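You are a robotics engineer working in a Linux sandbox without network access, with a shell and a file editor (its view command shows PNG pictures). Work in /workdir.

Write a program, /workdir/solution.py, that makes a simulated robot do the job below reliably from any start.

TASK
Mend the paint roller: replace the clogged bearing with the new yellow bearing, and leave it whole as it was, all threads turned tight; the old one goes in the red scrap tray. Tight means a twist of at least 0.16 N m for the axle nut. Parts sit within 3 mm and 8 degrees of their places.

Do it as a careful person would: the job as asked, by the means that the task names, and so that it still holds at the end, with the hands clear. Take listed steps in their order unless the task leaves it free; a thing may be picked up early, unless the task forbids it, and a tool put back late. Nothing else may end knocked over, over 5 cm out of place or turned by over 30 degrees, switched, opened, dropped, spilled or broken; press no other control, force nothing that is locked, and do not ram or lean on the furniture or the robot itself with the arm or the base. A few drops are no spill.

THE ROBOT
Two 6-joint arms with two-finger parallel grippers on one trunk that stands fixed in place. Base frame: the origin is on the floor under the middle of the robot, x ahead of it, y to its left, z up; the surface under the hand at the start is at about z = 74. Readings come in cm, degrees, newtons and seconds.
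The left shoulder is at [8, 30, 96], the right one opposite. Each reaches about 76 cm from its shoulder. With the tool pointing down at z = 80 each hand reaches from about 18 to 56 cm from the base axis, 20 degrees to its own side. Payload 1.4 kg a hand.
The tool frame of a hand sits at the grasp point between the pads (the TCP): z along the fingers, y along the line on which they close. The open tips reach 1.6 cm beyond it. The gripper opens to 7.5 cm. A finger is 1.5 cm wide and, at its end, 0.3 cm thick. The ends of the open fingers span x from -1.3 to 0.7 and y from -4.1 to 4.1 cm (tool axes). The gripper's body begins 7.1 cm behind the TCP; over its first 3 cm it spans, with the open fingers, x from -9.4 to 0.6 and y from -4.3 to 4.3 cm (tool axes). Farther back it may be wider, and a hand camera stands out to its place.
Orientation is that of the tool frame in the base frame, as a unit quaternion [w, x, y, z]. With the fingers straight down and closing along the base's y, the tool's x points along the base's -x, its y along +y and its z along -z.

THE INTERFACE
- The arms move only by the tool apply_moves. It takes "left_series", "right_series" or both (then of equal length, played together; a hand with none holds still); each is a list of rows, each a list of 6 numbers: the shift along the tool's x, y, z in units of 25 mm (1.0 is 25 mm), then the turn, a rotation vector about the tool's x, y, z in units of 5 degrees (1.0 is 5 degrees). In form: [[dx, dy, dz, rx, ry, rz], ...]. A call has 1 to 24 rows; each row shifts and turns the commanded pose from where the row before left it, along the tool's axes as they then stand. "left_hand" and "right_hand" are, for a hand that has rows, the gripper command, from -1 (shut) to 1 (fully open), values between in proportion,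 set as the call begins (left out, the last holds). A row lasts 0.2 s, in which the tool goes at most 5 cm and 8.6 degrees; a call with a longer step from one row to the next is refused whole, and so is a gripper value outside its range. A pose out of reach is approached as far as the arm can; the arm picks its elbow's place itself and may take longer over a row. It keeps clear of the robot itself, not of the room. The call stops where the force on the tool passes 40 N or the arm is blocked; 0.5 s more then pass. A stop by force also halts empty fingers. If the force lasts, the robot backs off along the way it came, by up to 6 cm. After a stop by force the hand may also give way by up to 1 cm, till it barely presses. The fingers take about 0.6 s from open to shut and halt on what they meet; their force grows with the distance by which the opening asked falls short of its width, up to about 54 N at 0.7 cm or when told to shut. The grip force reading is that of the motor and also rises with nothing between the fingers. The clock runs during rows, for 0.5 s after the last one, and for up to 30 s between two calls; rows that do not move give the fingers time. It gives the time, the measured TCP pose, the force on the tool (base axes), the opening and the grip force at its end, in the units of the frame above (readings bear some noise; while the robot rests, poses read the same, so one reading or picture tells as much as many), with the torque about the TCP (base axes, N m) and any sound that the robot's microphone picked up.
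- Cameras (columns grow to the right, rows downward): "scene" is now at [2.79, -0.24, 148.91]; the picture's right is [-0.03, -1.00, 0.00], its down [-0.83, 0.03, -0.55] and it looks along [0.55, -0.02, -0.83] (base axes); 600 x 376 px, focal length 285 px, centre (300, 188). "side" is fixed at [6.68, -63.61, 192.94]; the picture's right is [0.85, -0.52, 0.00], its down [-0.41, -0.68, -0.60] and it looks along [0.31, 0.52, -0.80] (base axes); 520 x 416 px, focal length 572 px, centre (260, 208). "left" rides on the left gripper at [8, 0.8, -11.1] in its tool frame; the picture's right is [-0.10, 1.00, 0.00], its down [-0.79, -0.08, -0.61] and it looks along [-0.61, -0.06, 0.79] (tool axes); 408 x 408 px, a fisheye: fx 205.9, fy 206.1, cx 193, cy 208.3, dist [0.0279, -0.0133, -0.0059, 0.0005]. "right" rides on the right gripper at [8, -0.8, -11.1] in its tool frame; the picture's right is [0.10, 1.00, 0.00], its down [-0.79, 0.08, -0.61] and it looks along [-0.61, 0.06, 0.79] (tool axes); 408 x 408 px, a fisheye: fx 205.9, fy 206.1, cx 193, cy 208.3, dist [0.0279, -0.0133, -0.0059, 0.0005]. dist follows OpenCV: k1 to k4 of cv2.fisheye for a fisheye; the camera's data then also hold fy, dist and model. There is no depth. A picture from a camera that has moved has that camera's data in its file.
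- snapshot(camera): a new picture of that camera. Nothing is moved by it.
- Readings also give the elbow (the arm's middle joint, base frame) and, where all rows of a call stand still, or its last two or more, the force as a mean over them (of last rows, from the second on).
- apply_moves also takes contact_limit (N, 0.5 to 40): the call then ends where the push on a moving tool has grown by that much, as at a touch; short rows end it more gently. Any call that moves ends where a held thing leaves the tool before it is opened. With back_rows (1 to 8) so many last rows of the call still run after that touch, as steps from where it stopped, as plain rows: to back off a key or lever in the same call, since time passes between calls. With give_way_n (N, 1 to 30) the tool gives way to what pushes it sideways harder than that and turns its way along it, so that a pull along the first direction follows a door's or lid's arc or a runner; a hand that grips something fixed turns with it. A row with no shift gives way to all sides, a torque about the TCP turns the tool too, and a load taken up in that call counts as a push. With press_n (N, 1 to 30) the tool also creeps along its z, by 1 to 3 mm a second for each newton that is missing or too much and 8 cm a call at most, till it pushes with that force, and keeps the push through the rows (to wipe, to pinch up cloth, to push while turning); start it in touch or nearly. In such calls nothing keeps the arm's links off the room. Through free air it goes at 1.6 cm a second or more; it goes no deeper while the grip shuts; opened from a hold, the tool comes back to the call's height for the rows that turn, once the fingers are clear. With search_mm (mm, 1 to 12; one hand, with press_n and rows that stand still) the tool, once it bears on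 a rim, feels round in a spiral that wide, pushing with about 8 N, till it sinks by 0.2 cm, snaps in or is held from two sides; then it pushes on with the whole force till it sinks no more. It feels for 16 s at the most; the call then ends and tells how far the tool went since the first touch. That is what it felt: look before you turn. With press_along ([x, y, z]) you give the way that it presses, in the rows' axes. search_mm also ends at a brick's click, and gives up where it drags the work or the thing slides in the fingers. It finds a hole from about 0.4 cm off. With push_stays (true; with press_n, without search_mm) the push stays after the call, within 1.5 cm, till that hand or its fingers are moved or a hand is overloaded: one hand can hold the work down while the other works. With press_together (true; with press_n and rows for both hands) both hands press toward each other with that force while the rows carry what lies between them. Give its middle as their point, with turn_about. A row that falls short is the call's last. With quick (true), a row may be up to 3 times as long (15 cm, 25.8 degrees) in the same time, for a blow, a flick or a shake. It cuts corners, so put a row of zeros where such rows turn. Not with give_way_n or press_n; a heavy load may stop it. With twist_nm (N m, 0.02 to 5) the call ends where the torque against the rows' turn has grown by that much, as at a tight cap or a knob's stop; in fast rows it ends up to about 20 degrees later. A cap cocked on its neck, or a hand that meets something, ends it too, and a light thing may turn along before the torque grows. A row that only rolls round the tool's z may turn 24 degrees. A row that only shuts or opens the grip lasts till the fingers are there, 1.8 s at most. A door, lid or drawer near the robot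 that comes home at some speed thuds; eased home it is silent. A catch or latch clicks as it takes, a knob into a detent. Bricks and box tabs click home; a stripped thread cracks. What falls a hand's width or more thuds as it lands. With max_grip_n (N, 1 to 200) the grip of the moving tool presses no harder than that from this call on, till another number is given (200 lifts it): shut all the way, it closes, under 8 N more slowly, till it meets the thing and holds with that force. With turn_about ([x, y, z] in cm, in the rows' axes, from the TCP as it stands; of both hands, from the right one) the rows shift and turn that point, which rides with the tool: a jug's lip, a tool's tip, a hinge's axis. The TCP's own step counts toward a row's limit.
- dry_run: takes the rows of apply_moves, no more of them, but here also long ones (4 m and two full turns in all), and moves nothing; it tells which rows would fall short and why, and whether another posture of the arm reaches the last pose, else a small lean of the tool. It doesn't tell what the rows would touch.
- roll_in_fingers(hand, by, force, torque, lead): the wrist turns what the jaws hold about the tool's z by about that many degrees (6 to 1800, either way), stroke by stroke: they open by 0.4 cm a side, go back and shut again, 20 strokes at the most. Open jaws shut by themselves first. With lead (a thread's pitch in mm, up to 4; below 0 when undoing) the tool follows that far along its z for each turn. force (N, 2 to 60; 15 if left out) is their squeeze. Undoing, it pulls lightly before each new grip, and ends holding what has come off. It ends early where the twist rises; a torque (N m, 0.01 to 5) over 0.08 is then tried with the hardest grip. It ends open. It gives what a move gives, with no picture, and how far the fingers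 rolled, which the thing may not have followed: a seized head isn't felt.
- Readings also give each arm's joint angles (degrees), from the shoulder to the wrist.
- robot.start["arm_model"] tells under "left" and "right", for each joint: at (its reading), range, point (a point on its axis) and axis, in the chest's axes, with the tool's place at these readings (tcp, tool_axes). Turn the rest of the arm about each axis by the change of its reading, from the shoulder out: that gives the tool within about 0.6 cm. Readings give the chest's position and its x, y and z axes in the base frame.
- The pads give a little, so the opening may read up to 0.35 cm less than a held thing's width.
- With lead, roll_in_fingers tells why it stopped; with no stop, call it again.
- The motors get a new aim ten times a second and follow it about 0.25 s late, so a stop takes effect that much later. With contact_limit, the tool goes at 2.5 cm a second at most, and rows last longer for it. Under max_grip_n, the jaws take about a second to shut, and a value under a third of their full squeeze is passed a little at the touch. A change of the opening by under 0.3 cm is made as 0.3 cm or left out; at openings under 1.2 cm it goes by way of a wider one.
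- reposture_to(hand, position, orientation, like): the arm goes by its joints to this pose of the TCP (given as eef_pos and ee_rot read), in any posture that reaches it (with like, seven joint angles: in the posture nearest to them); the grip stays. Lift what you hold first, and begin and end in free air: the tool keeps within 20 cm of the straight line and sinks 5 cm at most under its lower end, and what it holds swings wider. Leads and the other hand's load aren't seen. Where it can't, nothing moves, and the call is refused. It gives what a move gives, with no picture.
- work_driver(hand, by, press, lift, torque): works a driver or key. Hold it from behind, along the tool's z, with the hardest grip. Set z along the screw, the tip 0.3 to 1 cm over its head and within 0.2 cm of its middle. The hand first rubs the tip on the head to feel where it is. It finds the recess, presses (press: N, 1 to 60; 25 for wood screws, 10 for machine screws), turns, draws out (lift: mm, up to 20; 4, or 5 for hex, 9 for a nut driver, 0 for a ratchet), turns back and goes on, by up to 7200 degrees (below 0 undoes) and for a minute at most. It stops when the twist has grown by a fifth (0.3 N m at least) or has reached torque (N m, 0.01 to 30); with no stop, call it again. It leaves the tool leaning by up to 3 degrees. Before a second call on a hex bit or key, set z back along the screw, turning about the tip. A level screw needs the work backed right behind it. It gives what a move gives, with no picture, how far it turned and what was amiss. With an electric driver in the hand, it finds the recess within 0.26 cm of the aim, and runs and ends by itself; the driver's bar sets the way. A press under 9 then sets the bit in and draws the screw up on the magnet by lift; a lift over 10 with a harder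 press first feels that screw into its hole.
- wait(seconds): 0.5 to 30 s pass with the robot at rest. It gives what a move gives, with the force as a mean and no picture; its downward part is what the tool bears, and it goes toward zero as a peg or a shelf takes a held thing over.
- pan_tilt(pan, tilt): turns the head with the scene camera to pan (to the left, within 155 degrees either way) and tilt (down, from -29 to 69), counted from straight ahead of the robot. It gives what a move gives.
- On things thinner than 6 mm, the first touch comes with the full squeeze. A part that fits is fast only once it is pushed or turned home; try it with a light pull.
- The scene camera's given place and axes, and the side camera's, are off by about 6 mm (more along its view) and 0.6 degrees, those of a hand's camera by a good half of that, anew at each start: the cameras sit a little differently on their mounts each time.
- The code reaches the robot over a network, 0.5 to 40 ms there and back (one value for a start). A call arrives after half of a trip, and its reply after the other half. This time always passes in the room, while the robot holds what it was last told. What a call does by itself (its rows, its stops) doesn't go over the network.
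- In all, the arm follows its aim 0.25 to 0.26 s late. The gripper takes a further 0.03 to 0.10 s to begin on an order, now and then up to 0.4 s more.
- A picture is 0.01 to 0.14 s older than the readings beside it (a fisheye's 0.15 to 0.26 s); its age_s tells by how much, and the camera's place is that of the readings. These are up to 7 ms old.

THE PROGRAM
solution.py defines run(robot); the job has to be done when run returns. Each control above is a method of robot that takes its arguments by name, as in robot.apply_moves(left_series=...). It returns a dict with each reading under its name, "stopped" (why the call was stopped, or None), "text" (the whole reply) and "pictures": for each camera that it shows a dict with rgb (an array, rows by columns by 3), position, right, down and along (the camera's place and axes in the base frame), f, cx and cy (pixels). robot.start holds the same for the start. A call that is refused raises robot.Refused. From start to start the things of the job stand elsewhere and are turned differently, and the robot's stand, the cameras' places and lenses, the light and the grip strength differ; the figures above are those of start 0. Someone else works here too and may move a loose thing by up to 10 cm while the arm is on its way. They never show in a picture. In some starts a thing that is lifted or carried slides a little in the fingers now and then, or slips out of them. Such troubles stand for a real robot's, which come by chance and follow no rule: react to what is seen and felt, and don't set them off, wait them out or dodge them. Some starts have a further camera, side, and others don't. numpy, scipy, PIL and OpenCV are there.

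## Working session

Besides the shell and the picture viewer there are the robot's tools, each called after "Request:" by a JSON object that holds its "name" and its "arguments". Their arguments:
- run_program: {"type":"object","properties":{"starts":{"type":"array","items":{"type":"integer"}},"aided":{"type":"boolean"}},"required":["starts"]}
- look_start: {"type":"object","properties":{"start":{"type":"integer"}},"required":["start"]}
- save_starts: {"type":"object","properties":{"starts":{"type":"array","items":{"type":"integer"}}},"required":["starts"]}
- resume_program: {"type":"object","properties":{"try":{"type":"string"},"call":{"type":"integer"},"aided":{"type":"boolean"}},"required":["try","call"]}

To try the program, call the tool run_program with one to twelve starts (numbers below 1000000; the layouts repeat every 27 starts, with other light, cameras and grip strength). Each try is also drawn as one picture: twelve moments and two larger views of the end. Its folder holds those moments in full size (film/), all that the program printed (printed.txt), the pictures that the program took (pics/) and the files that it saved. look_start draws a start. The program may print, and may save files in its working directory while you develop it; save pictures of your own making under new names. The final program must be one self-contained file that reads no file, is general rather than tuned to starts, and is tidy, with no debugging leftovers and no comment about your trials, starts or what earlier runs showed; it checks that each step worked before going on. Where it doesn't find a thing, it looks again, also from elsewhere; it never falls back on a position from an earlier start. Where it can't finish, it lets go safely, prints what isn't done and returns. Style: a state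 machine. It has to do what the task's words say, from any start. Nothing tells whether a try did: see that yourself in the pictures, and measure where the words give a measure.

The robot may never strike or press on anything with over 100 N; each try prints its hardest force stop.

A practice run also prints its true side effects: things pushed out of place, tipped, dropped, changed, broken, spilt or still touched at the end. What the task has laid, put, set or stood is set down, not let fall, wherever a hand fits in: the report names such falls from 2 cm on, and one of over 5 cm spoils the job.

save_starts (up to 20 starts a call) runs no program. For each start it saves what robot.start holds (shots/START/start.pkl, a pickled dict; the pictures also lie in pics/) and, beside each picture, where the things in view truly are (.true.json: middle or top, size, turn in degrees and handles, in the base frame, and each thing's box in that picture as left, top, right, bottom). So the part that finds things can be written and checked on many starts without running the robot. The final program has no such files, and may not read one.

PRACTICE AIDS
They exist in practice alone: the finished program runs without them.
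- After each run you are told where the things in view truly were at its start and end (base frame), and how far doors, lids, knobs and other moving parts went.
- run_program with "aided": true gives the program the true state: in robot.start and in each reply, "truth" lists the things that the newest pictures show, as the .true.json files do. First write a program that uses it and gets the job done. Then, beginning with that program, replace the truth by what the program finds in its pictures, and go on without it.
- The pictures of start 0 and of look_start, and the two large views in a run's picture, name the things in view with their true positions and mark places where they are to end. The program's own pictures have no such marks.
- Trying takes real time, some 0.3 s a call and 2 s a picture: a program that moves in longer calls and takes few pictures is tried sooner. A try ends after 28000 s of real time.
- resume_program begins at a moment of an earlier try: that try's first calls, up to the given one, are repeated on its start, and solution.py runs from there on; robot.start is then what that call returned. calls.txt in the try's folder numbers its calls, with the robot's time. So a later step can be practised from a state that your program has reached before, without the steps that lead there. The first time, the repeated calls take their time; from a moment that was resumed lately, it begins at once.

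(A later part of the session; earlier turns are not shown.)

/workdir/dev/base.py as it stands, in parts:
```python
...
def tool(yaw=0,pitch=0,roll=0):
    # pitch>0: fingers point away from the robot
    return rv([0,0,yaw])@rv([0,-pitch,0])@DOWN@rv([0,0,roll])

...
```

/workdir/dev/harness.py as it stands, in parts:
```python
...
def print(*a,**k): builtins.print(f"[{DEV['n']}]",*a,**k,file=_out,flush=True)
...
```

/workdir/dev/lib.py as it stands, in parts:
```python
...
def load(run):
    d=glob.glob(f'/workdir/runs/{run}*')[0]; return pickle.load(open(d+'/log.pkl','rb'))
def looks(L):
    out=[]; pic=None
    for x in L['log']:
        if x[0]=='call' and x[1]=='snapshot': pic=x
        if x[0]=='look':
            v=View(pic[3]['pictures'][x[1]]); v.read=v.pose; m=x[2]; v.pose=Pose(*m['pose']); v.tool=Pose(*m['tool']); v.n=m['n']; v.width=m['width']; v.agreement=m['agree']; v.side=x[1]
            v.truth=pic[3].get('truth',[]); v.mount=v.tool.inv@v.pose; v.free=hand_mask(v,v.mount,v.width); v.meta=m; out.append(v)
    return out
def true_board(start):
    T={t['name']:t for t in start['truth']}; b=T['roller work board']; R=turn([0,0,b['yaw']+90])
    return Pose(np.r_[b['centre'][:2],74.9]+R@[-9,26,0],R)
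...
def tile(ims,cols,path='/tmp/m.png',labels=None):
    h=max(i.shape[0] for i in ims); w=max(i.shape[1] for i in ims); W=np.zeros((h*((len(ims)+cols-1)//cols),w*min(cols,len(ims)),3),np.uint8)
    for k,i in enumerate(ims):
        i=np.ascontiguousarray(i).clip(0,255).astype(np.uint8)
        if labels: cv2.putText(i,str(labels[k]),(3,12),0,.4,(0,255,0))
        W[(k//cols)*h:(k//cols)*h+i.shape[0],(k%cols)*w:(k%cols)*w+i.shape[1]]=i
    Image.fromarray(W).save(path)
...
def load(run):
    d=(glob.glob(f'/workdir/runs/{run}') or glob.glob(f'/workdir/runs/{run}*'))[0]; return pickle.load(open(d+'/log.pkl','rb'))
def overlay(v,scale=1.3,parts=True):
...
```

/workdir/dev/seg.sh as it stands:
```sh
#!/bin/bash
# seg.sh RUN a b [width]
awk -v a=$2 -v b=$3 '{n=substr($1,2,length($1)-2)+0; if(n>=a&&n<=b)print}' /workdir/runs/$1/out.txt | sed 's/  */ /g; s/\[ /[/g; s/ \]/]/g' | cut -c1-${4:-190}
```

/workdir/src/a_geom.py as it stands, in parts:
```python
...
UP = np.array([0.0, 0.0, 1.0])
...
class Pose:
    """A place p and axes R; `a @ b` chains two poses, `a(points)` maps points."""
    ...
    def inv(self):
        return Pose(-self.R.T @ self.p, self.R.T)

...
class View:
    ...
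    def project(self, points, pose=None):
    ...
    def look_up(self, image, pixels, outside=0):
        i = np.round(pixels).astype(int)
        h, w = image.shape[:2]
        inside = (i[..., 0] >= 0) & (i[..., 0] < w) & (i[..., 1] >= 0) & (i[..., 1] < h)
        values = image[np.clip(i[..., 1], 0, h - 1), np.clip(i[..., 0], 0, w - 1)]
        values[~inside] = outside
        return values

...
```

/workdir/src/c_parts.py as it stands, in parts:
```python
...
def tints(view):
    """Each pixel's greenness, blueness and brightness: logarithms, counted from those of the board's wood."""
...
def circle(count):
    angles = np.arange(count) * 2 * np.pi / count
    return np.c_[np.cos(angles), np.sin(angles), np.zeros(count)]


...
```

```bash
cd /workdir && cat src/b_board.py
```

```text
# ---------------------------------------------------------------- the board and the fingers in a picture
# Work frame: the origin is on the board's top under the axle, x points along the handle, z up.

BOARD_HEIGHT = 74.9                # about, in the base frame
BOARD = (-8.0, 26.0, -57.0, 5.0)
PLATE = (-3.48, 19.05, -3.98, 3.98)
TABLE_TOP, PLATE_TOP = -0.9, 0.8
HANDLE, HANDLE_HEIGHT = (7.0, 19.0, -1.2, 1.2), 9.3
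BOARD_EDGE_Z = (-0.37, 0.0)        # the height of the outline where a side faces the camera, and where not
PLATE_EDGE_Z = (0.54, PLATE_TOP)

# A finger's outline in the tool frame, y counted outward from its pad.
FINGER_BACK = np.array([[-0.77, 0, 0.95], [-1.67, 0, -0.1], [-2.32, 0, -1.15], [-3.07, 0, -2.35]])
FINGER_FRONT = np.array([[0.86, 0.165, 0.75], [0.86, 0.45, -1.05], [0.86, 0.786, -2.15],
                         [0.86, 1.476, -3.75], [0.86, 2.016, -5.05]])


def slab_edges(bounds, heights, spacing, eye):
    """Points on the outline of a flat box, and their outward normals."""
    x0, x1, y0, y1 = bounds
    corners = np.array([(x0, y0), (x1, y0), (x1, y1), (x0, y1), (x0, y0)])
    points, normals = [], []
    for a, b in zip(corners[:-1], corners[1:]):
        outward = unit([b[1] - a[1], a[0] - b[0], 0])
        z = heights[0] if (eye[:2] - a) @ outward[:2] > 0 else heights[1]
        points.append(line_points((*a, z), (*b, z), int(np.linalg.norm(b - a) / spacing))[1:-1])
        normals.append(np.tile(outward, (len(points[-1]), 1)))
    return np.vstack(points), np.vstack(normals)


def woodiness(view):
    warmth = (view.rgb[..., 0] - view.rgb[..., 2]) / (view.rgb.sum(2) + 30)
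    return blur(np.clip((warmth - 0.03) / 0.12, 0, 1), 1.2)


def inset(bounds, points):
    """How far points lie inside a rectangle."""
    x0, x1, y0, y1 = bounds
    x, y = points[..., 0], points[..., 1]
    return np.minimum(np.minimum(x - x0, x1 - x), np.minimum(y - y0, y1 - y))


def level_grid(bounds, spacing, z=0.0):
    x0, x1, y0, y1 = bounds
    x, y = np.meshgrid(np.arange(x0, x1 + 1e-6, spacing), np.arange(y0, y1 + 1e-6, spacing), indexing="ij")
    return np.stack([x, y, np.full(x.shape, float(z))], -1)


def mean_over(image, region):
    """At each pixel, the image's mean over a region about it."""
    return cv2.filter2D(np.asarray(image, np.float32), -1, region / region.sum())


def find_board(view, robot_solids):
    """The work frame in the base frame, from a picture of the head's camera, or None."""
    grid = level_grid((-40, 130, -110, 110), 1.0, BOARD_HEIGHT)
    seen = view.sees(grid.reshape(-1, 3), robot_solids(Pose())).reshape(grid.shape[:2])
    wood = np.where(seen, view.look_up(woodiness(view), view.project(grid)), 0.5)
    bluish = blur(np.clip(5 * (view.rgb[..., 2] - view.rgb[..., 0]) / (view.rgb.sum(2) + 30) - 0.5, 0, 1), 1.0)
    blue = view.look_up(bluish, view.project(grid + HANDLE_HEIGHT * UP))
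    best, board = -1.0, None
    for heading in range(0, 360, 3):
        near = upright(0, 0, 0, heading).inv(level_grid((-66, 66, -66, 66), 1.0))
        edge, plate = inset(BOARD, near), inset(PLATE, near)
        score = (mean_over(wood, abs(edge - 2) < 2) - mean_over(wood, abs(edge + 2) < 2)
                 + 0.4 * (mean_over(wood, edge > 0) - mean_over(wood, plate > 0)) + mean_over(blue, inset(HANDLE, near) > 0))
        if score.max() > best:
            best, board = score.max(), upright(*grid.reshape(-1, 3)[score.argmax()], heading)

    camera = board.inv @ view.pose
    H = derivative(lambda d: camera.step_to(Pose().nudged(d).inv @ camera), 6)
    spread = np.eye(9) * 1e-4
    spread[:6, :6] = H @ np.diag(np.array([1.2, 1.2, 0.7, 0.5, 0.5, 2.0]) ** 2) @ H.T
    solids = frame_solids(Pose()) + [Cylinder(Pose(), 2.8, 3, 15)] + robot_solids(board)
    step, _, agreement = fit_camera(view, camera, np.zeros(3), spread, solids)
    fitted = view.pose @ camera.nudged(step[:6]).inv
    if agreement > 0.55:
        return upright(*fitted.p[:2], (fitted.p[2] + 2 * BOARD_HEIGHT) / 3, turn_of(fitted.R)[2])


def fit_camera(view, camera, plate, spread, solids):
    """Fits a camera's pose and the base plate's place (x, y, heading) to the edges of the board and the plate."""
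    board_points, board_normals = slab_edges(BOARD, BOARD_EDGE_Z, 0.7, camera.p)
    plate_points, plate_normals = slab_edges(PLATE, PLATE_EDGE_Z, 0.4, camera.p)
    outward = np.vstack([board_normals, -plate_normals])

    def points_at(step):
        x, y, heading = plate + step[6:]
        return np.vstack([board_points, upright(x, y, 0, heading)(plate_points)])

    def outline(step):
        points, pose = points_at(step), camera.nudged(step[:6])
        seen = view.sees(points, solids, pose)
        normals = view.normals(points, np.cross(outward, UP), outward, pose)[seen]
        return lambda s: view.project(points_at(s)[seen], camera.nudged(s[:6])), normals

    rough = np.trace(spread[3:6, 3:6]) > 0.8 or np.trace(spread[:3, :3]) > 0.2
    warmth = blur(view.rgb[..., 0] - view.rgb[..., 2], 0.7)
    return fit_outline(view, outline, spread, woodiness(view) if rough else None, warmth, 12, 3.0,
                       ((6, 2.5), (4, 1.5), (3, 0.8), (2, 0.4), (2, 0.3)))


def fit_mount(view, given, width):
    """The camera's true pose in the tool frame, from the outline of the open fingers, and the share that agrees."""
    points, tangents, outward = [], [], []
    for side in (-1, 1):
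        for edge, out in ((FINGER_BACK, -side), (FINGER_FRONT, side)):
            corners = (edge + [0, width / 2, 0]) * [1, side, 1]
            for a, b in zip(corners[:-1], corners[1:]):
                points.append(line_points(a, b, 6))
                tangents.append(np.tile(unit(b - a), (6, 1)))
                outward.append(np.tile([0.0, out, 0.0], (6, 1)))
    points, tangents, outward = np.vstack(points), np.vstack(tangents), np.vstack(outward)

    def outline(step):
        return lambda s: view.project(points, given.nudged(s)), view.normals(points, tangents, outward, given.nudged(step))

    darkness = -blur(np.minimum(view.rgb.mean(2), 110), 0.7)
    step, _, agreement = fit_outline(view, outline, np.eye(6), None, darkness, 12, 1 / 6,
                                     ((14, 4), (8, 2), (4, 1), (3, 0.5), (3, 0.5)))
    return given.nudged(step), agreement


def hand_mask(view, mount, width):
    """The pixels of a hand camera that lie in the lens's circle and are not covered by the gripper."""
    h, w = view.rgb.shape[:2]
    covered = np.zeros((h, w), np.uint8)
    for side in (-1, 1):
        finger = np.vstack([[[0.2, 0, 1.6], [0.8, 0.2, 1.6]], FINGER_FRONT, [[0.86, 2.5, -7.0], [0.86, 0, -7.0], [-6, 0, -6.0]],
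                            FINGER_BACK[::-1]])
        outline = view.project((finger + [0, width / 2, 0]) * [1, side, 1], mount)
        cv2.fillConvexPoly(covered, cv2.convexHull(np.round(outline).astype(np.int32)), 1)
    rail = view.project(line_points((0.8, -7, -6.6), (0.8, 7, -6.6), 15), mount)
    body = np.vstack([rail, [[rail[-1, 0] - 40, h], [rail[0, 0] + 40, h]]])
    cv2.fillPoly(covered, [np.round(body).astype(np.int32)], 1)
    rows, columns = np.mgrid[:h, :w]
    in_circle = np.hypot(columns - view.centre[0], rows - view.centre[1]) < 1.04 * view.focal[0]
    in_circle &= (np.minimum(rows, h - 1 - rows) > 3) & (np.minimum(columns, w - 1 - columns) > 3)
    return in_circle & (cv2.dilate(covered, np.ones((5, 5), np.uint8)) == 0)
```

```bash
cd /workdir && dev/seg.sh 035_start42 219 235 200; cat > /tmp/a.py <<'E'
exec(open('/workdir/dev/lib.py').read())
L=load('035_start42'); B=true_board(L['start'])
calls=[x for x in L['log'] if x[0]=='call']
for i in range(219,229):
    x=calls[i]; r=x[3]
    print(i+1,x[1],len(x[2].get('left_series',[])), r.get('clock'), r.get('left_eef_pos') and B.inv(r['left_eef_pos']), r.get('left_wrist_force'), r.get('left_joint angles'), r.get('stopped'))
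    if x[1]=='snapshot':
        for t in r.get('truth',[]):
            if 'centre' in t and ('frame' in t['name'] or 'black' in t['name'] or 'sleeve' in t['name']): print('    ',t['name'],B.inv(t['centre']),t.get('yaw'),t['tilt'])
V=[v for v in looks(L) if 219<=v.n<=241]
tile([overlay(v,1.0) for v in V],3,labels=[v.n for v in V])
E
python3 /tmp/a.py
```

```text
[219] fit end bearing [-0.08 -0.05 12.89] tilt 0.2 moved [0.09 -0.02 -0.01] agree 0.90 col 0.97 | err [-0.18 0.05 -0.06] tilt 0 foot 12.9
[219] set_aside
[220] after carry part [-0.13 0.02 16.42] lag [-0.1 -1.1 -0.9 0.5 -0.3 -0.] F [-0.5, 0.5, -2.9] T [0.03, -0.06, 0.03] w 4.26 17.2
[222] fit end bearing [-0.14 -0.05 16.44] tilt 0.5 moved [-0.03 -0. 0.02] agree 1.00 col 0.88 | err [-0.23 0.05 -0.01] tilt 0 foot 16.4
[222] set_down [5. -16. 0.]
[222] travel [4.81 -15.87 4.92]
[227] low board agreement 0.41
[227] fit end bearing [4.81 -16.24 2.55] tilt 0.7 moved [0.03 -0.03 -0.01] agree 0.42 col 0.39 | err [0.22 -0.24 0.4] tilt 9 foot 1.6
[227] fit end bearing [4.65 -16.13 2.5] tilt 8.9 moved [-0.13 0.08 -0.06] agree 1.00 col 0.73 | err [0.12 -0.17 0.35] tilt 9 foot 1.6
[228] after carry part [4.71 -15.94 0.38] lag [-0.3 -1. 0.2 -0.7 -0.3 -0.2] F [5.0, -2.8, -1.3] T [0.03, 0.02, 0.04] w 4.24 16.8
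[228] settle 0 calls [0.29 -0.06 0.22] -> [0.29 -0.06 0.22] 0.7 deg
[229] after carry part [4.7 -15.9 0.26] lag [-0.3 1.4 0.4 -1.8 0.1 -0.5] F [-5.8, 2.3, 4.7] T [-0.06, -0.06, -0.02] w 4.24 16.8
[231] low board agreement 0.4
[231] fit end bearing [4.7 -15.93 0.3] tilt 0.4 moved [-0.01 0.01 0.02] agree 1.00 col 0.69 | err [0.2 0.06 0.25] tilt 1 foot 0.0
[231] let_go end bearing [4.7 -15.93 0.]
[235] low board agreement 0.48
[235] fit end bearing [4.93 -16.13 0.06] tilt 0.1 moved [0.23 -0.2 0.06] agree 0.88 col 0.82 | err [0.43 -0.13 0.11] tilt 0 foot 0.0
[235] take_off
[235] approach sleeve None 0.0
220 apply_moves 9 412.9 [-0.16 -0.01 18.92] [-0.5, 0.5, -2.9] [10.8, 25.4, 0.0, 81.9, 64.6, 89.5, -2.3] None
221 wait 0 413.9 [-0.15 -0.01 18.93] [0.0, 1.1, -2.8] [10.8, 25.4, 0.0, 81.9, 64.6, 89.5, -2.3] None
222 snapshot 0 None None None None None
     short roller sleeve [-0.1 -0.1  8.4] -90.0 0
     black end bearing [ 0.1 -0.1 17. ] -80.0 0
     clamped roller frame [ 7.7 -0.1  7.7] -90.0 0
223 apply_moves 24 419.6 [  4.01 -12.31  21.36] [-7.0, 4.7, -3.9] [25.2, 46.3, 0.0, 42.5, 81.1, 89.5, -2.0] None
224 apply_moves 24 425.0 [  4.49 -15.96   5.99] [1.3, 0.0, 1.3] [28.9, 54.8, 0.0, 62.5, 53.9, 89.3, -1.8] None
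225 apply_moves 2 425.9 [  4.51 -15.97   4.84] [4.9, -2.7, 0.3] [28.9, 55.7, 0.0, 63.5, 52.0, 89.3, -1.8] None
226 wait 0 426.9 [  4.44 -15.97   4.77] [1.9, -0.2, 1.6] [28.9, 55.8, 0.0, 63.6, 52.0, 89.3, -1.7] None
227 snapshot 0 None None None None None
     short roller sleeve [-0.1 -1.9  8.4] -100.0 0
     black end bearing [  4.6 -16.    2.7] -97.0 9
     clamped roller frame [ 7.5 -1.1  7.7] -84.0 0
228 apply_moves 6 428.8 [  4.2  -15.64   2.59] [5.0, -2.8, -1.3] [28.5, 48.8, 0.0, 82.4, 32.0, 88.7, -1.7] None
229 apply_moves 4 430.1 [  4.18 -15.6    2.47] [-5.8, 2.3, 4.7] [28.5, 48.8, 0.0, 82.7, 31.5, 88.7, -2.0] None
```

View /tmp/m.png

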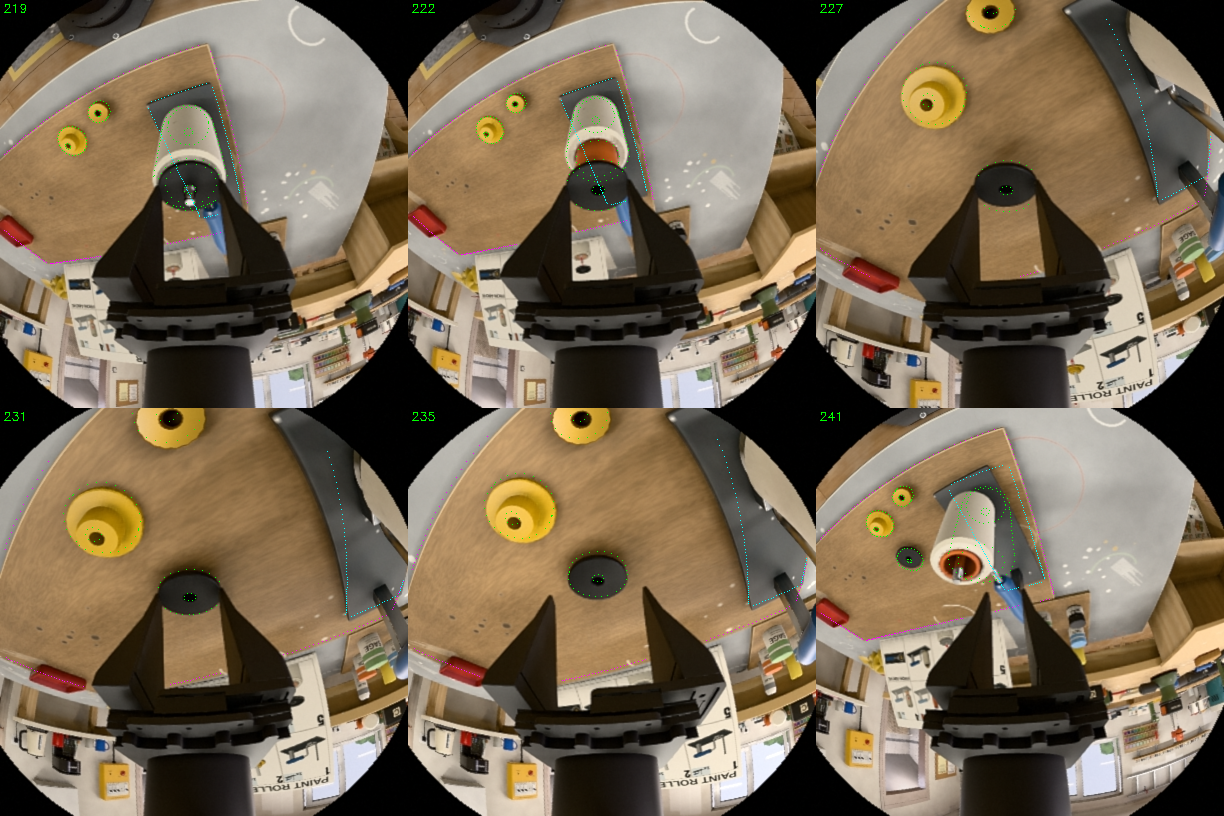

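```bash
cd /workdir && dev/seg.sh 035_start44 620 770 150 | grep -v "travel\|settle" | head -50; dev/seg.sh 035_start44 245 282 150 | grep "fit\|set_down"
```

```text
[620] after turn_wrist tcp [-0.47 0.06 16.06] lag [0.2 -0.4 0.5 -1.3 -0.8 -3.2] F [1.9, -1.5, 1.8] T [0.03, 0.1, 0.48] w 2.52 54.8
[620] let_go nut [-0.11 0.06 14.]
[624] fit end bearing [-0.12 0.15 12.89] tilt 0.0 moved [-0.09 0.04 -0.01] agree 0.71 col 0.88 | err [-0.12 -0.05 0.04] tilt 0 foot 12.9
[624] fit nut [-0.13 0.15 14.05] tilt 0.1 moved [-0.01 0. 0.05] agree 0.86 col 1.00 | err [-0.13 -0.05 0.] tilt 0 foot 14.0
[624] fit nut [-0.11 0.15 14.03] tilt 0.1 moved [-0.08 0.04 0.] agree 0.86 col 1.00 | err [-0.11 -0.05 -0.02] tilt 0 foot 14.0
[624] = measure_nut 0.05
[624] scrap
[624] park
[626] calibrate [4. -44. 0.]
[644] state [-0.49 -0.71 0.13 -0.88 -2.33 -1.14] mount [-0.04 0.14 -0.33 -0.21 0.22 -0.03]
[644] locate_tray right
[647] tray (array([8.04, -51.58, 0.]), np.float64(0.2)) [8. -51.5 1.1]
[647] fetch clogged bearing right (10, 25, 35)
[647] park
[647] approach clogged bearing 10 0.0
[652] fit clogged bearing [-3.7 -23.34 -0.] tilt 0.1 moved [0.21 0.57 -0.] agree 0.62 col 0.93 | err [0.1 0.66 0.05] tilt 0 foot 0.0
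[656] fit clogged bearing [-3.69 -23.28 -0.01] tilt 0.1 moved [0.01 0.07 -0.01] agree 0.64 col 0.77 | err [0.11 0.72 0.04] tilt 0 foot 0.0
[660] = approach True
[662] after shut tcp [-3.74 -23.38 2.32] lag [-0. 0. 0.3 -0.3 0.2 0.] F [-1.2, -1.0, 0.8] T [0.05, 0.06, 0.02] w 4.34 16.6
[662] let_go clogged bearing [-3.69 -23.28 0.]
[664] approach clogged bearing 10 0.2
[668] fit clogged bearing [-3.33 -23.68 0.01] tilt 0.0 moved [0.37 -0.41 0.01] agree 0.25 col 0.41 | err [0.67 0.32 -2.14] tilt 0 foot 2.1
[668] Trouble: the clogged bearing is not where it was.
[669] TRUE clogged bearing [-4. -24. 3.] tilt 0 foot 2.1 | believed [-3.69 -23.28 0.]
[669] TRUE new bearing [0. 0.2 3.8] tilt 0 foot 3.0 | believed [-0.03 0.07 3.]
[669] TRUE sleeve [-0.1 0.1 8.4] tilt 0 foot 3.5 | believed [-0.17 -0. 3.5]
[669] TRUE end bearing [0. 0.2 13.4] tilt 0 foot 12.9 | believed [-0.12 0.15 12.9]
[669] TRUE nut [0. 0.2 14.8] tilt 0 foot 14.0 | believed [-0.11 0.15 14.03]
[669] recover
[670] inspect
[670] park
[676] fit nut [-0.08 0.18 14.02] tilt 0.0 moved [-0.05 0.03 -0.] agree 0.82 col 0.98 | err [-0.08 -0.02 -0.03] tilt 0 foot 14.0
[676] = seen_on_axle True
[679] fit clogged bearing [-4.16 -23.46 0.] tilt 0.0 moved [-0.46 -0.19 0.] agree 0.14 col 0.00 | err [1.74 47.94 -20.75] tilt 7 foot 20.4
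[679] search
[679] park
[682] fit clogged bearing [-10.03 -4.67 -0.9] tilt 0.0 moved [-0.03 0.83 0.] agree 0.26 col 1.00 | err [-4.13 66.73 -21.65] tilt 7 foot 20.4
[682] fit clogged bearing [-20.57 -25.97 -0.89] tilt 0.0 moved [-0.57 -1.47 0.01] agree 0.27 col 1.00 | err [-14.67 45.43 -21.64] tilt 7 foot 20.4
[682] fit clogged bearing [-1.54 6.67 -0.9] tilt 0.0 moved [0.46 0.17 0.] agree 0.13 col 0.98 | err [4.36 78.07 -21.65] tilt 7 foot 20.4
[682] fit clogged bearing [-20.77 -20.67 -0.9] tilt 0.0 moved [-0.77 0.33 -0.] agree 0.40 col 0.99 | err [-14.87 50.73 -21.65] tilt 7 foot 20.4
[682] park
[685] fit clogged bearing [23.57 9.35 -0.89] tilt 0.0 moved [1.57 0.35 0.01] agree 0.23 col 0.98 | err [29.47 80.75 -21.64] tilt 7 foot 20.4
[685] fit clogged bearing [-10.58 -6.24 -0.89] tilt 0.0 moved [-0.08 0.76 0.01] agree 0.26 col 1.00 | err [-4.68 65.16 -21.64] tilt 7 foot 20.4
[685] fit clogged bearing [17.65 -2.62 0.8] tilt 0.0 moved [0.15 -0.12 -0.] agree 0.29 col 0.51 | err [23.55 68.78 -19.95] tilt 7 foot 20.4
[685] fit clogged bearing [-10.22 -28.39 -0.9] tilt 0.0 moved [0.28 0.61 -0.] agree 0.30 col 1.00 | err [-4.32 43.01 -21.65] tilt 7 foot 20.4
[685] park
[688] fit clogged bearing [-9.91 1.12 -0.9] tilt 0.0 moved [0.09 2.12 0.] agree 0.19 col 1.00 | err [-4.01 72.52 -21.65] tilt 7 foot 20.5
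[688] fit clogged bearing [-10.19 -24.22 -0.9] tilt 0.0 moved [-0.19 -0.22 0.] agree 0.34 col 1.00 | err [-4.29 47.18 -21.65] tilt 7 foot 20.5
[688] fit clogged bearing [-10.1 -7.61 -0.9] tilt 0.0 moved [-0.1 0.89 0.] agree 0.31 col 1.00 | err [-4.2 63.79 -21.65] tilt 7 foot 20.5
[688] fit clogged bearing [-10.21 -15.74 -0.9] tilt 0.0 moved [-0.21 0.26 -0.] agree 0.29 col 1.00 | err [-4.31 55.66 -21.65] tilt 7 foot 20.5
[245] fit sleeve [10.77 -9.1 -0.21] tilt 0.8 moved [0.01 -0.09 0.02] agree 0.87 col 0.87 | err [0.13 0.05 -0.26] tilt 1 foot 0.0
[249] fit sleeve [10.69 -9.29 -0.05] tilt 0.3 moved [-0.08 -0.19 -0.05] agree 0.97 col 1.00 | err [-0.04 0.12 0.] tilt 0 foot 0.0
[254] fit clogged bearing [-0.02 -0. 3.] tilt 0.0 moved [-0.01 -0.05 0.] agree 0.81 col 1.00 | err [-0.02 0.1 0.05] tilt 0 foot 3.0
[258] fit clogged bearing [-0.04 -0.01 3.02] tilt 0.1 moved [0.01 -0.05 0.02] agree 0.75 col 0.81 | err [-0.04 0.09 0.07] tilt 0 foot 3.0
[263] fit clogged bearing [-0.07 0.01 3.02] tilt 0.1 moved [-0.02 0.01 0.02] agree 0.86 col 0.92 | err [-0.07 0.1 0.07] tilt 0 foot 3.0
[267] fit clogged bearing [-0.11 0.07 16.6] tilt 0.1 moved [0.01 -0.01 -0.02] agree 0.86 col 0.90 | err [-0.01 0.07 0.05] tilt 0 foot 16.5
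[267] set_down [-4. -24. 0.]
[272] fit clogged bearing [-3.82 -23.81 2.56] tilt 0.4 moved [-0. 0. 0.01] agree 0.89 col 0.82 | err [-0.02 0.18 0.11] tilt 0 foot 2.5
[276] fit clogged bearing [-3.91 -23.92 0.06] tilt 0.4 moved [-0.01 0. 0.] agree 0.89 col 0.80 | err [-0.12 0.07 0.01] tilt 0 foot 0.0
[280] fit clogged bearing [-3.91 -23.91 0.02] tilt 0.1 moved [0. 0.01 0.02] agree 0.86 col 0.84 | err [-0.01 0.09 0.07] tilt 0 foot 0.0
```

```bash
cd /workdir && dev/seg.sh 035_start67 972 1140 150 | grep -v "travel\|settle" | head -70
```

```text
[972] fit end bearing [-0.01 -0.02 12.91] tilt 0.1 moved [0.01 0.02 0.01] agree 0.76 col 0.67 | err [-0.03 0.03 0.06] tilt 0 foot 12.9
[972] fit nut [0. -0.01 14.07] tilt 0.0 moved [0.01 0.01 0.03] agree 0.62 col 0.51 | err [-0.01 0.04 0.02] tilt 0 foot 14.0
[972] fit nut [0. 0. 14.05] tilt 0.0 moved [0.02 0.05 -0.] agree 0.66 col 0.51 | err [-0.02 0.05 -0.] tilt 0 foot 14.0
[972] = measure_nut 0.07
[972] scrap
[972] park
[972] locate_tray right
[978] tray (array([8.08, -51.53, 0.]), np.float64(-0.3)) [8.01 -51.46 1.1]
[978] fetch clogged bearing right (10, 25, 35)
[978] park
[978] approach clogged bearing 10 0.0
[984] low board agreement 0.57
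[984] fit clogged bearing [0.78 -14.07 -0.01] tilt 0.1 moved [0.01 0.23 -0.01] agree 0.66 col 0.83 | err [-0.02 0.19 0.04] tilt 0 foot 0.0
[988] fit clogged bearing [0.77 -14. -0.01] tilt 0.1 moved [-0.01 0.06 -0.01] agree 0.62 col 0.57 | err [-0.02 0.26 0.04] tilt 0 foot 0.0
[997] = approach True
[999] after shut tcp [0.37 -14.4 2.3] lag [-0.2 0.1 0.1 -0.3 0. -0.1] F [3.0, 0.2, 1.5] T [-0.04, 0.04, 0.01] w 2.6 17.3
[1001] fit clogged bearing [0.57 -13.89 -0.02] tilt 0.1 moved [-0.21 0.12 -0.02] agree 0.74 col 0.31 | err [-0.09 0.23 0.03] tilt 0 foot 0.0
[1002] after carry part [0.49 -14.53 2.38] lag [-0.4 -0.6 -0.8 -0.1 -0.2 -0.3] F [-0.8, 0.4, -2.9] T [0.0, -0.05, -0.03] w 2.6 17.2
[1004] fit clogged bearing [0.35 -14.55 2.38] tilt 1.7 moved [-0.01 -0. -0.01] agree 0.72 col 0.44 | err [-0.01 0.16 0.03] tilt 1 foot 2.3
[1009] = tray_is_there True
[1009] set_down [8.08 -51.53 0.4] 0.15
[1012] fit clogged bearing [7.79 -51.78 2.93] tilt 0.9 moved [0.02 0. 0.01] agree 0.53 col 0.00 | err [0.08 -0.03 -0.02] tilt 0 foot 2.9
[1012] fit clogged bearing [7.89 -51.71 2.82] tilt 1.2 moved [0.11 0.07 -0.1] agree 0.59 col 0.00 | err [0.18 0.04 -0.13] tilt 0 foot 2.9
[1013] after carry part [7.78 -51.87 1.35] lag [0.4 1.3 0.9 -2.2 0.1 0.5] F [0.6, 0.8, 2.1] T [0.06, 0.0, -0.03] w 2.6 17.2
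[1026] after carry part [7.77 -51.78 0.36] lag [0.6 1.3 0.6 -2. 0.1 1.3] F [-0.9, -1.1, 2.9] T [0.09, -0.02, 0.05] w 2.6 16.8
[1028] fit clogged bearing [7.84 -51.85 0.34] tilt 1.0 moved [0.05 0.02 -0.02] agree 0.56 col 0.81 | err [0.12 0.04 -0.11] tilt 1 foot 0.4
[1028] fit clogged bearing [8.12 -51.63 0.01] tilt 1.4 moved [0.33 0.24 -0.36] agree 0.80 col 0.93 | err [0.4 0.27 -0.44] tilt 1 foot 0.4
[1028] let_go clogged bearing [8.12 -51.63 0.4]
[1032] fit clogged bearing [7.79 -51.86 0.39] tilt 0.1 moved [-0.33 -0.23 -0.01] agree 0.76 col 0.00 | err [0.06 0.03 0.04] tilt 0 foot 0.4
[1032] Trouble: the clogged bearing does not stand where it was set down.
[1033] TRUE clogged bearing [7.73 -51.88 1.2] tilt 0 foot 0.4 | believed [8.12 -51.63 0.4]
[1033] TRUE new bearing [-0.05 -0.12 3.8] tilt 0 foot 3.0 | believed [-0.07 0.01 3.]
[1033] TRUE sleeve [-0.05 -0.12 8.4] tilt 0 foot 3.5 | believed [0.08 0.02 3.5]
[1033] TRUE end bearing [0.02 -0.05 13.4] tilt 0 foot 12.9 | believed [-0.01 -0.02 12.9]
[1033] TRUE nut [0.02 -0.05 14.8] tilt 0 foot 14.0 | believed [0. 0. 14.05]
[1033] recover
[1034] inspect
[1034] park
[1039] fit nut [-0.01 0.05 14.06] tilt 0.0 moved [-0.01 0.08 0.01] agree 0.88 col 0.76 | err [-0.03 0.1 0.01] tilt 0 foot 14.0
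[1039] = seen_on_axle True
[1042] fit clogged bearing [8.12 -51.63 0.4] tilt 0.0 moved [0. 0. 0.] agree 0.00 col 0.00 | err [0.39 0.25 0.05] tilt 0 foot 0.4
[1042] search
[1042] park
[1045] fit clogged bearing [-10.19 -21.67 -0.9] tilt 0.0 moved [-0.19 -0.67 -0.] agree 0.28 col 1.00 | err [-17.92 30.21 -1.25] tilt 0 foot 0.4
[1045] fit clogged bearing [12. 17. -0.9] tilt 0.0 moved [0. 0. 0.] agree 0.00 col 1.00 | err [4.27 68.88 -1.25] tilt 0 foot 0.4
[1045] fit clogged bearing [23.47 16.64 -0.9] tilt 0.0 moved [0.47 -0.36 -0.] agree 0.23 col 1.00 | err [15.74 68.52 -1.25] tilt 0 foot 0.4
[1045] fit clogged bearing [23.34 16.52 -0.9] tilt 0.0 moved [0.84 -0.48 -0.] agree 0.23 col 1.00 | err [15.61 68.4 -1.25] tilt 0 foot 0.4
[1045] park
[1048] fit clogged bearing [-10.23 -29.85 -0.9] tilt 0.0 moved [-0.23 0.15 -0.] agree 0.28 col 1.00 | err [-17.96 22.03 -1.25] tilt 0 foot 0.4
[1048] fit clogged bearing [5.43 -1.99 0.79] tilt 0.0 moved [-1.07 -0.49 -0.01] agree 0.31 col 0.89 | err [-2.3 49.89 0.44] tilt 0 foot 0.4
[1048] fit clogged bearing [24.01 7.01 -0.89] tilt 0.0 moved [-1.99 2.01 0.01] agree 0.60 col 1.00 | err [16.29 58.89 -1.24] tilt 0 foot 0.4
[1048] fit clogged bearing [-1.28 -1.68 0.8] tilt 0.0 moved [1.22 -0.68 -0.] agree 0.29 col 0.55 | err [-9.01 50.2 0.45] tilt 0 foot 0.4
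[1048] park
[1052] fit clogged bearing [-10.19 -19.56 -0.9] tilt 0.0 moved [-0.19 -0.56 -0.] agree 0.20 col 1.00 | err [-17.92 32.32 -1.25] tilt 0 foot 0.4
[1052] fit clogged bearing [17.42 -2.18 0.79] tilt 0.0 moved [-0.58 -0.68 -0.01] agree 0.28 col 0.77 | err [9.69 49.7 0.44] tilt 0 foot 0.4
[1052] fit clogged bearing [8.42 12.79 -0.9] tilt 0.0 moved [-0.58 0.29 0.] agree 0.07 col 1.00 | err [0.7 64.67 -1.25] tilt 0 foot 0.4
[1052] fit clogged bearing [-5.06 7.65 -0.89] tilt 0.0 moved [-0.06 1.15 0.01] agree 0.19 col 1.00 | err [-12.79 59.53 -1.24] tilt 0 foot 0.4
[1052] park
[1055] fit clogged bearing [-10.38 -33.74 -0.9] tilt 0.0 moved [0.62 -1.24 -0.] agree 0.29 col 1.00 | err [-18.11 18.14 -1.25] tilt 0 foot 0.4
[1055] fit clogged bearing [16.71 -1.54 0.8] tilt 0.0 moved [-1.29 -0.04 -0.] agree 0.24 col 0.77 | err [8.98 50.34 0.45] tilt 0 foot 0.4
[1055] fit clogged bearing [-10.17 -26.31 -0.9] tilt 0.0 moved [-0.67 -0.31 -0.] agree 0.20 col 1.00 | err [-17.9 25.57 -1.25] tilt 0 foot 0.4
[1055] fit clogged bearing [-10.32 1.63 -0.9] tilt 0.0 moved [-0.82 0.13 0.] agree 0.22 col 1.00 | err [-18.05 53.51 -1.25] tilt 0 foot 0.4
[1055] park
[1058] fit clogged bearing [17.83 -1.74 0.79] tilt 0.0 moved [0.33 -0.74 -0.01] agree 0.36 col 0.81 | err [10.11 50.14 0.44] tilt 0 foot 0.4
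[1058] fit clogged bearing [-10.05 -31.61 -0.9] tilt 0.0 moved [-0.55 0.39 0.] agree 0.39 col 0.94 | err [-17.77 20.27 -1.25] tilt 0 foot 0.4
[1058] fit clogged bearing [3.92 -2.25 0.78] tilt 0.0 moved [0.42 -2.25 -0.02] agree 0.40 col 0.61 | err [-3.81 49.63 0.43] tilt 0 foot 0.4
[1058] fit clogged bearing [21.51 8.45 -0.88] tilt 0.0 moved [1.01 0.95 0.02] agree 0.44 col 1.00 | err [13.78 60.33 -1.23] tilt 0 foot 0.4
[1058] park
[1062] fit clogged bearing [-15.77 -30.03 -0.9] tilt 0.0 moved [-1.27 -0.03 0.] agree 0.40 col 1.00 | err [-23.5 21.85 -1.25] tilt 0 foot 0.4
[1062] fit clogged bearing [17.85 -1.85 0.8] tilt 0.0 moved [-0.15 -0.35 -0.] agree 0.34 col 0.68 | err [10.12 50.03 0.45] tilt 0 foot 0.4
```

```bash
cd /workdir && cat > /tmp/a.py <<'E'
exec(open('/workdir/dev/lib.py').read())
L=load('035_start44'); B=true_board(L['start'])
V=[v for v in looks(L) if 644<=v.n<=668]
for v in V: print(v.n, v.agreement, v.tool.p, v.meta['state'][24:27])
L=load('035_start67')
V2=[v for v in looks(L) if v.n in(988,1012,1028,1032)]
for v in V2:
    g,b,l=tints(v); p=Pose(*v.meta['parts']['clogged bearing']); P=p(1.8*circle(12)+.5*UP); px=v.project(P)
    print(v.n, v.look_up(v.tints,px).mean(0), v.look_up(v.rgb,px).mean(0))
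tile([overlay(v,1.0) for v in V+V2],4,labels=[v.n for v in V+V2])
E
python3 /tmp/a.py; dev/seg.sh 035_start44 647 668 200
```

```text
644 0.771513353115727 [  2.08 -44.73  21.13] [-0.   -0.   -0.01]
647 0.7657992565055762 [  4.19 -51.39  21.27] [-0.01  0.    0.  ]
652 0.95 [ -4.07 -24.44   4.61] [ 0.    0.   -0.01]
656 1.0 [ -3.92 -23.61   2.98] [ 0.    0.   -0.01]
668 0.9493670886075949 [ -3.87 -23.68   4.37] [ 0.01 -0.   -0.02]
988 [ 0.18  0.26 -0.54] [72.33 76.58 71.17]
1012 [-0.07 -0.16 -0.48] [75.33 77.92 72.67]
1028 [0.14 0.05 1.39] [73.92 72.17 66.5 ]
1032 [-0.07 -0.11  0.09] [142.92 143.83 139.17]
[647] tray (array([8.04, -51.58, 0.]), np.float64(0.2)) [8. -51.5 1.1]
[647] fetch clogged bearing right (10, 25, 35)
[647] park
[647] approach clogged bearing 10 0.0
[648] travel [-4.02 -24.02 4.84]
[652] fit clogged bearing [-3.7 -23.34 -0.] tilt 0.1 moved [0.21 0.57 -0.] agree 0.62 col 0.93 | err [0.1 0.66 0.05] tilt 0 foot 0.0
[656] fit clogged bearing [-3.69 -23.28 -0.01] tilt 0.1 moved [0.01 0.07 -0.01] agree 0.64 col 0.77 | err [0.11 0.72 0.04] tilt 0 foot 0.0
[660] settle 3 calls [0.08 0.11 -0.12] -> [-0.11 0.01 0.02] 0.7 deg
[660] = approach True
[662] after shut tcp [-3.74 -23.38 2.32] lag [-0. 0. 0.3 -0.3 0.2 0.] F [-1.2, -1.0, 0.8] T [0.05, 0.06, 0.02] w 4.34 16.6
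[662] let_go clogged bearing [-3.69 -23.28 0.]
[664] approach clogged bearing 10 0.2
[665] travel [-3.8 -23.38 4.84]
[668] fit clogged bearing [-3.33 -23.68 0.01] tilt 0.0 moved [0.37 -0.41 0.01] agree 0.25 col 0.41 | err [0.67 0.32 -2.14] tilt 0 foot 2.1
[668] Trouble: the clogged bearing is not where it was.
```

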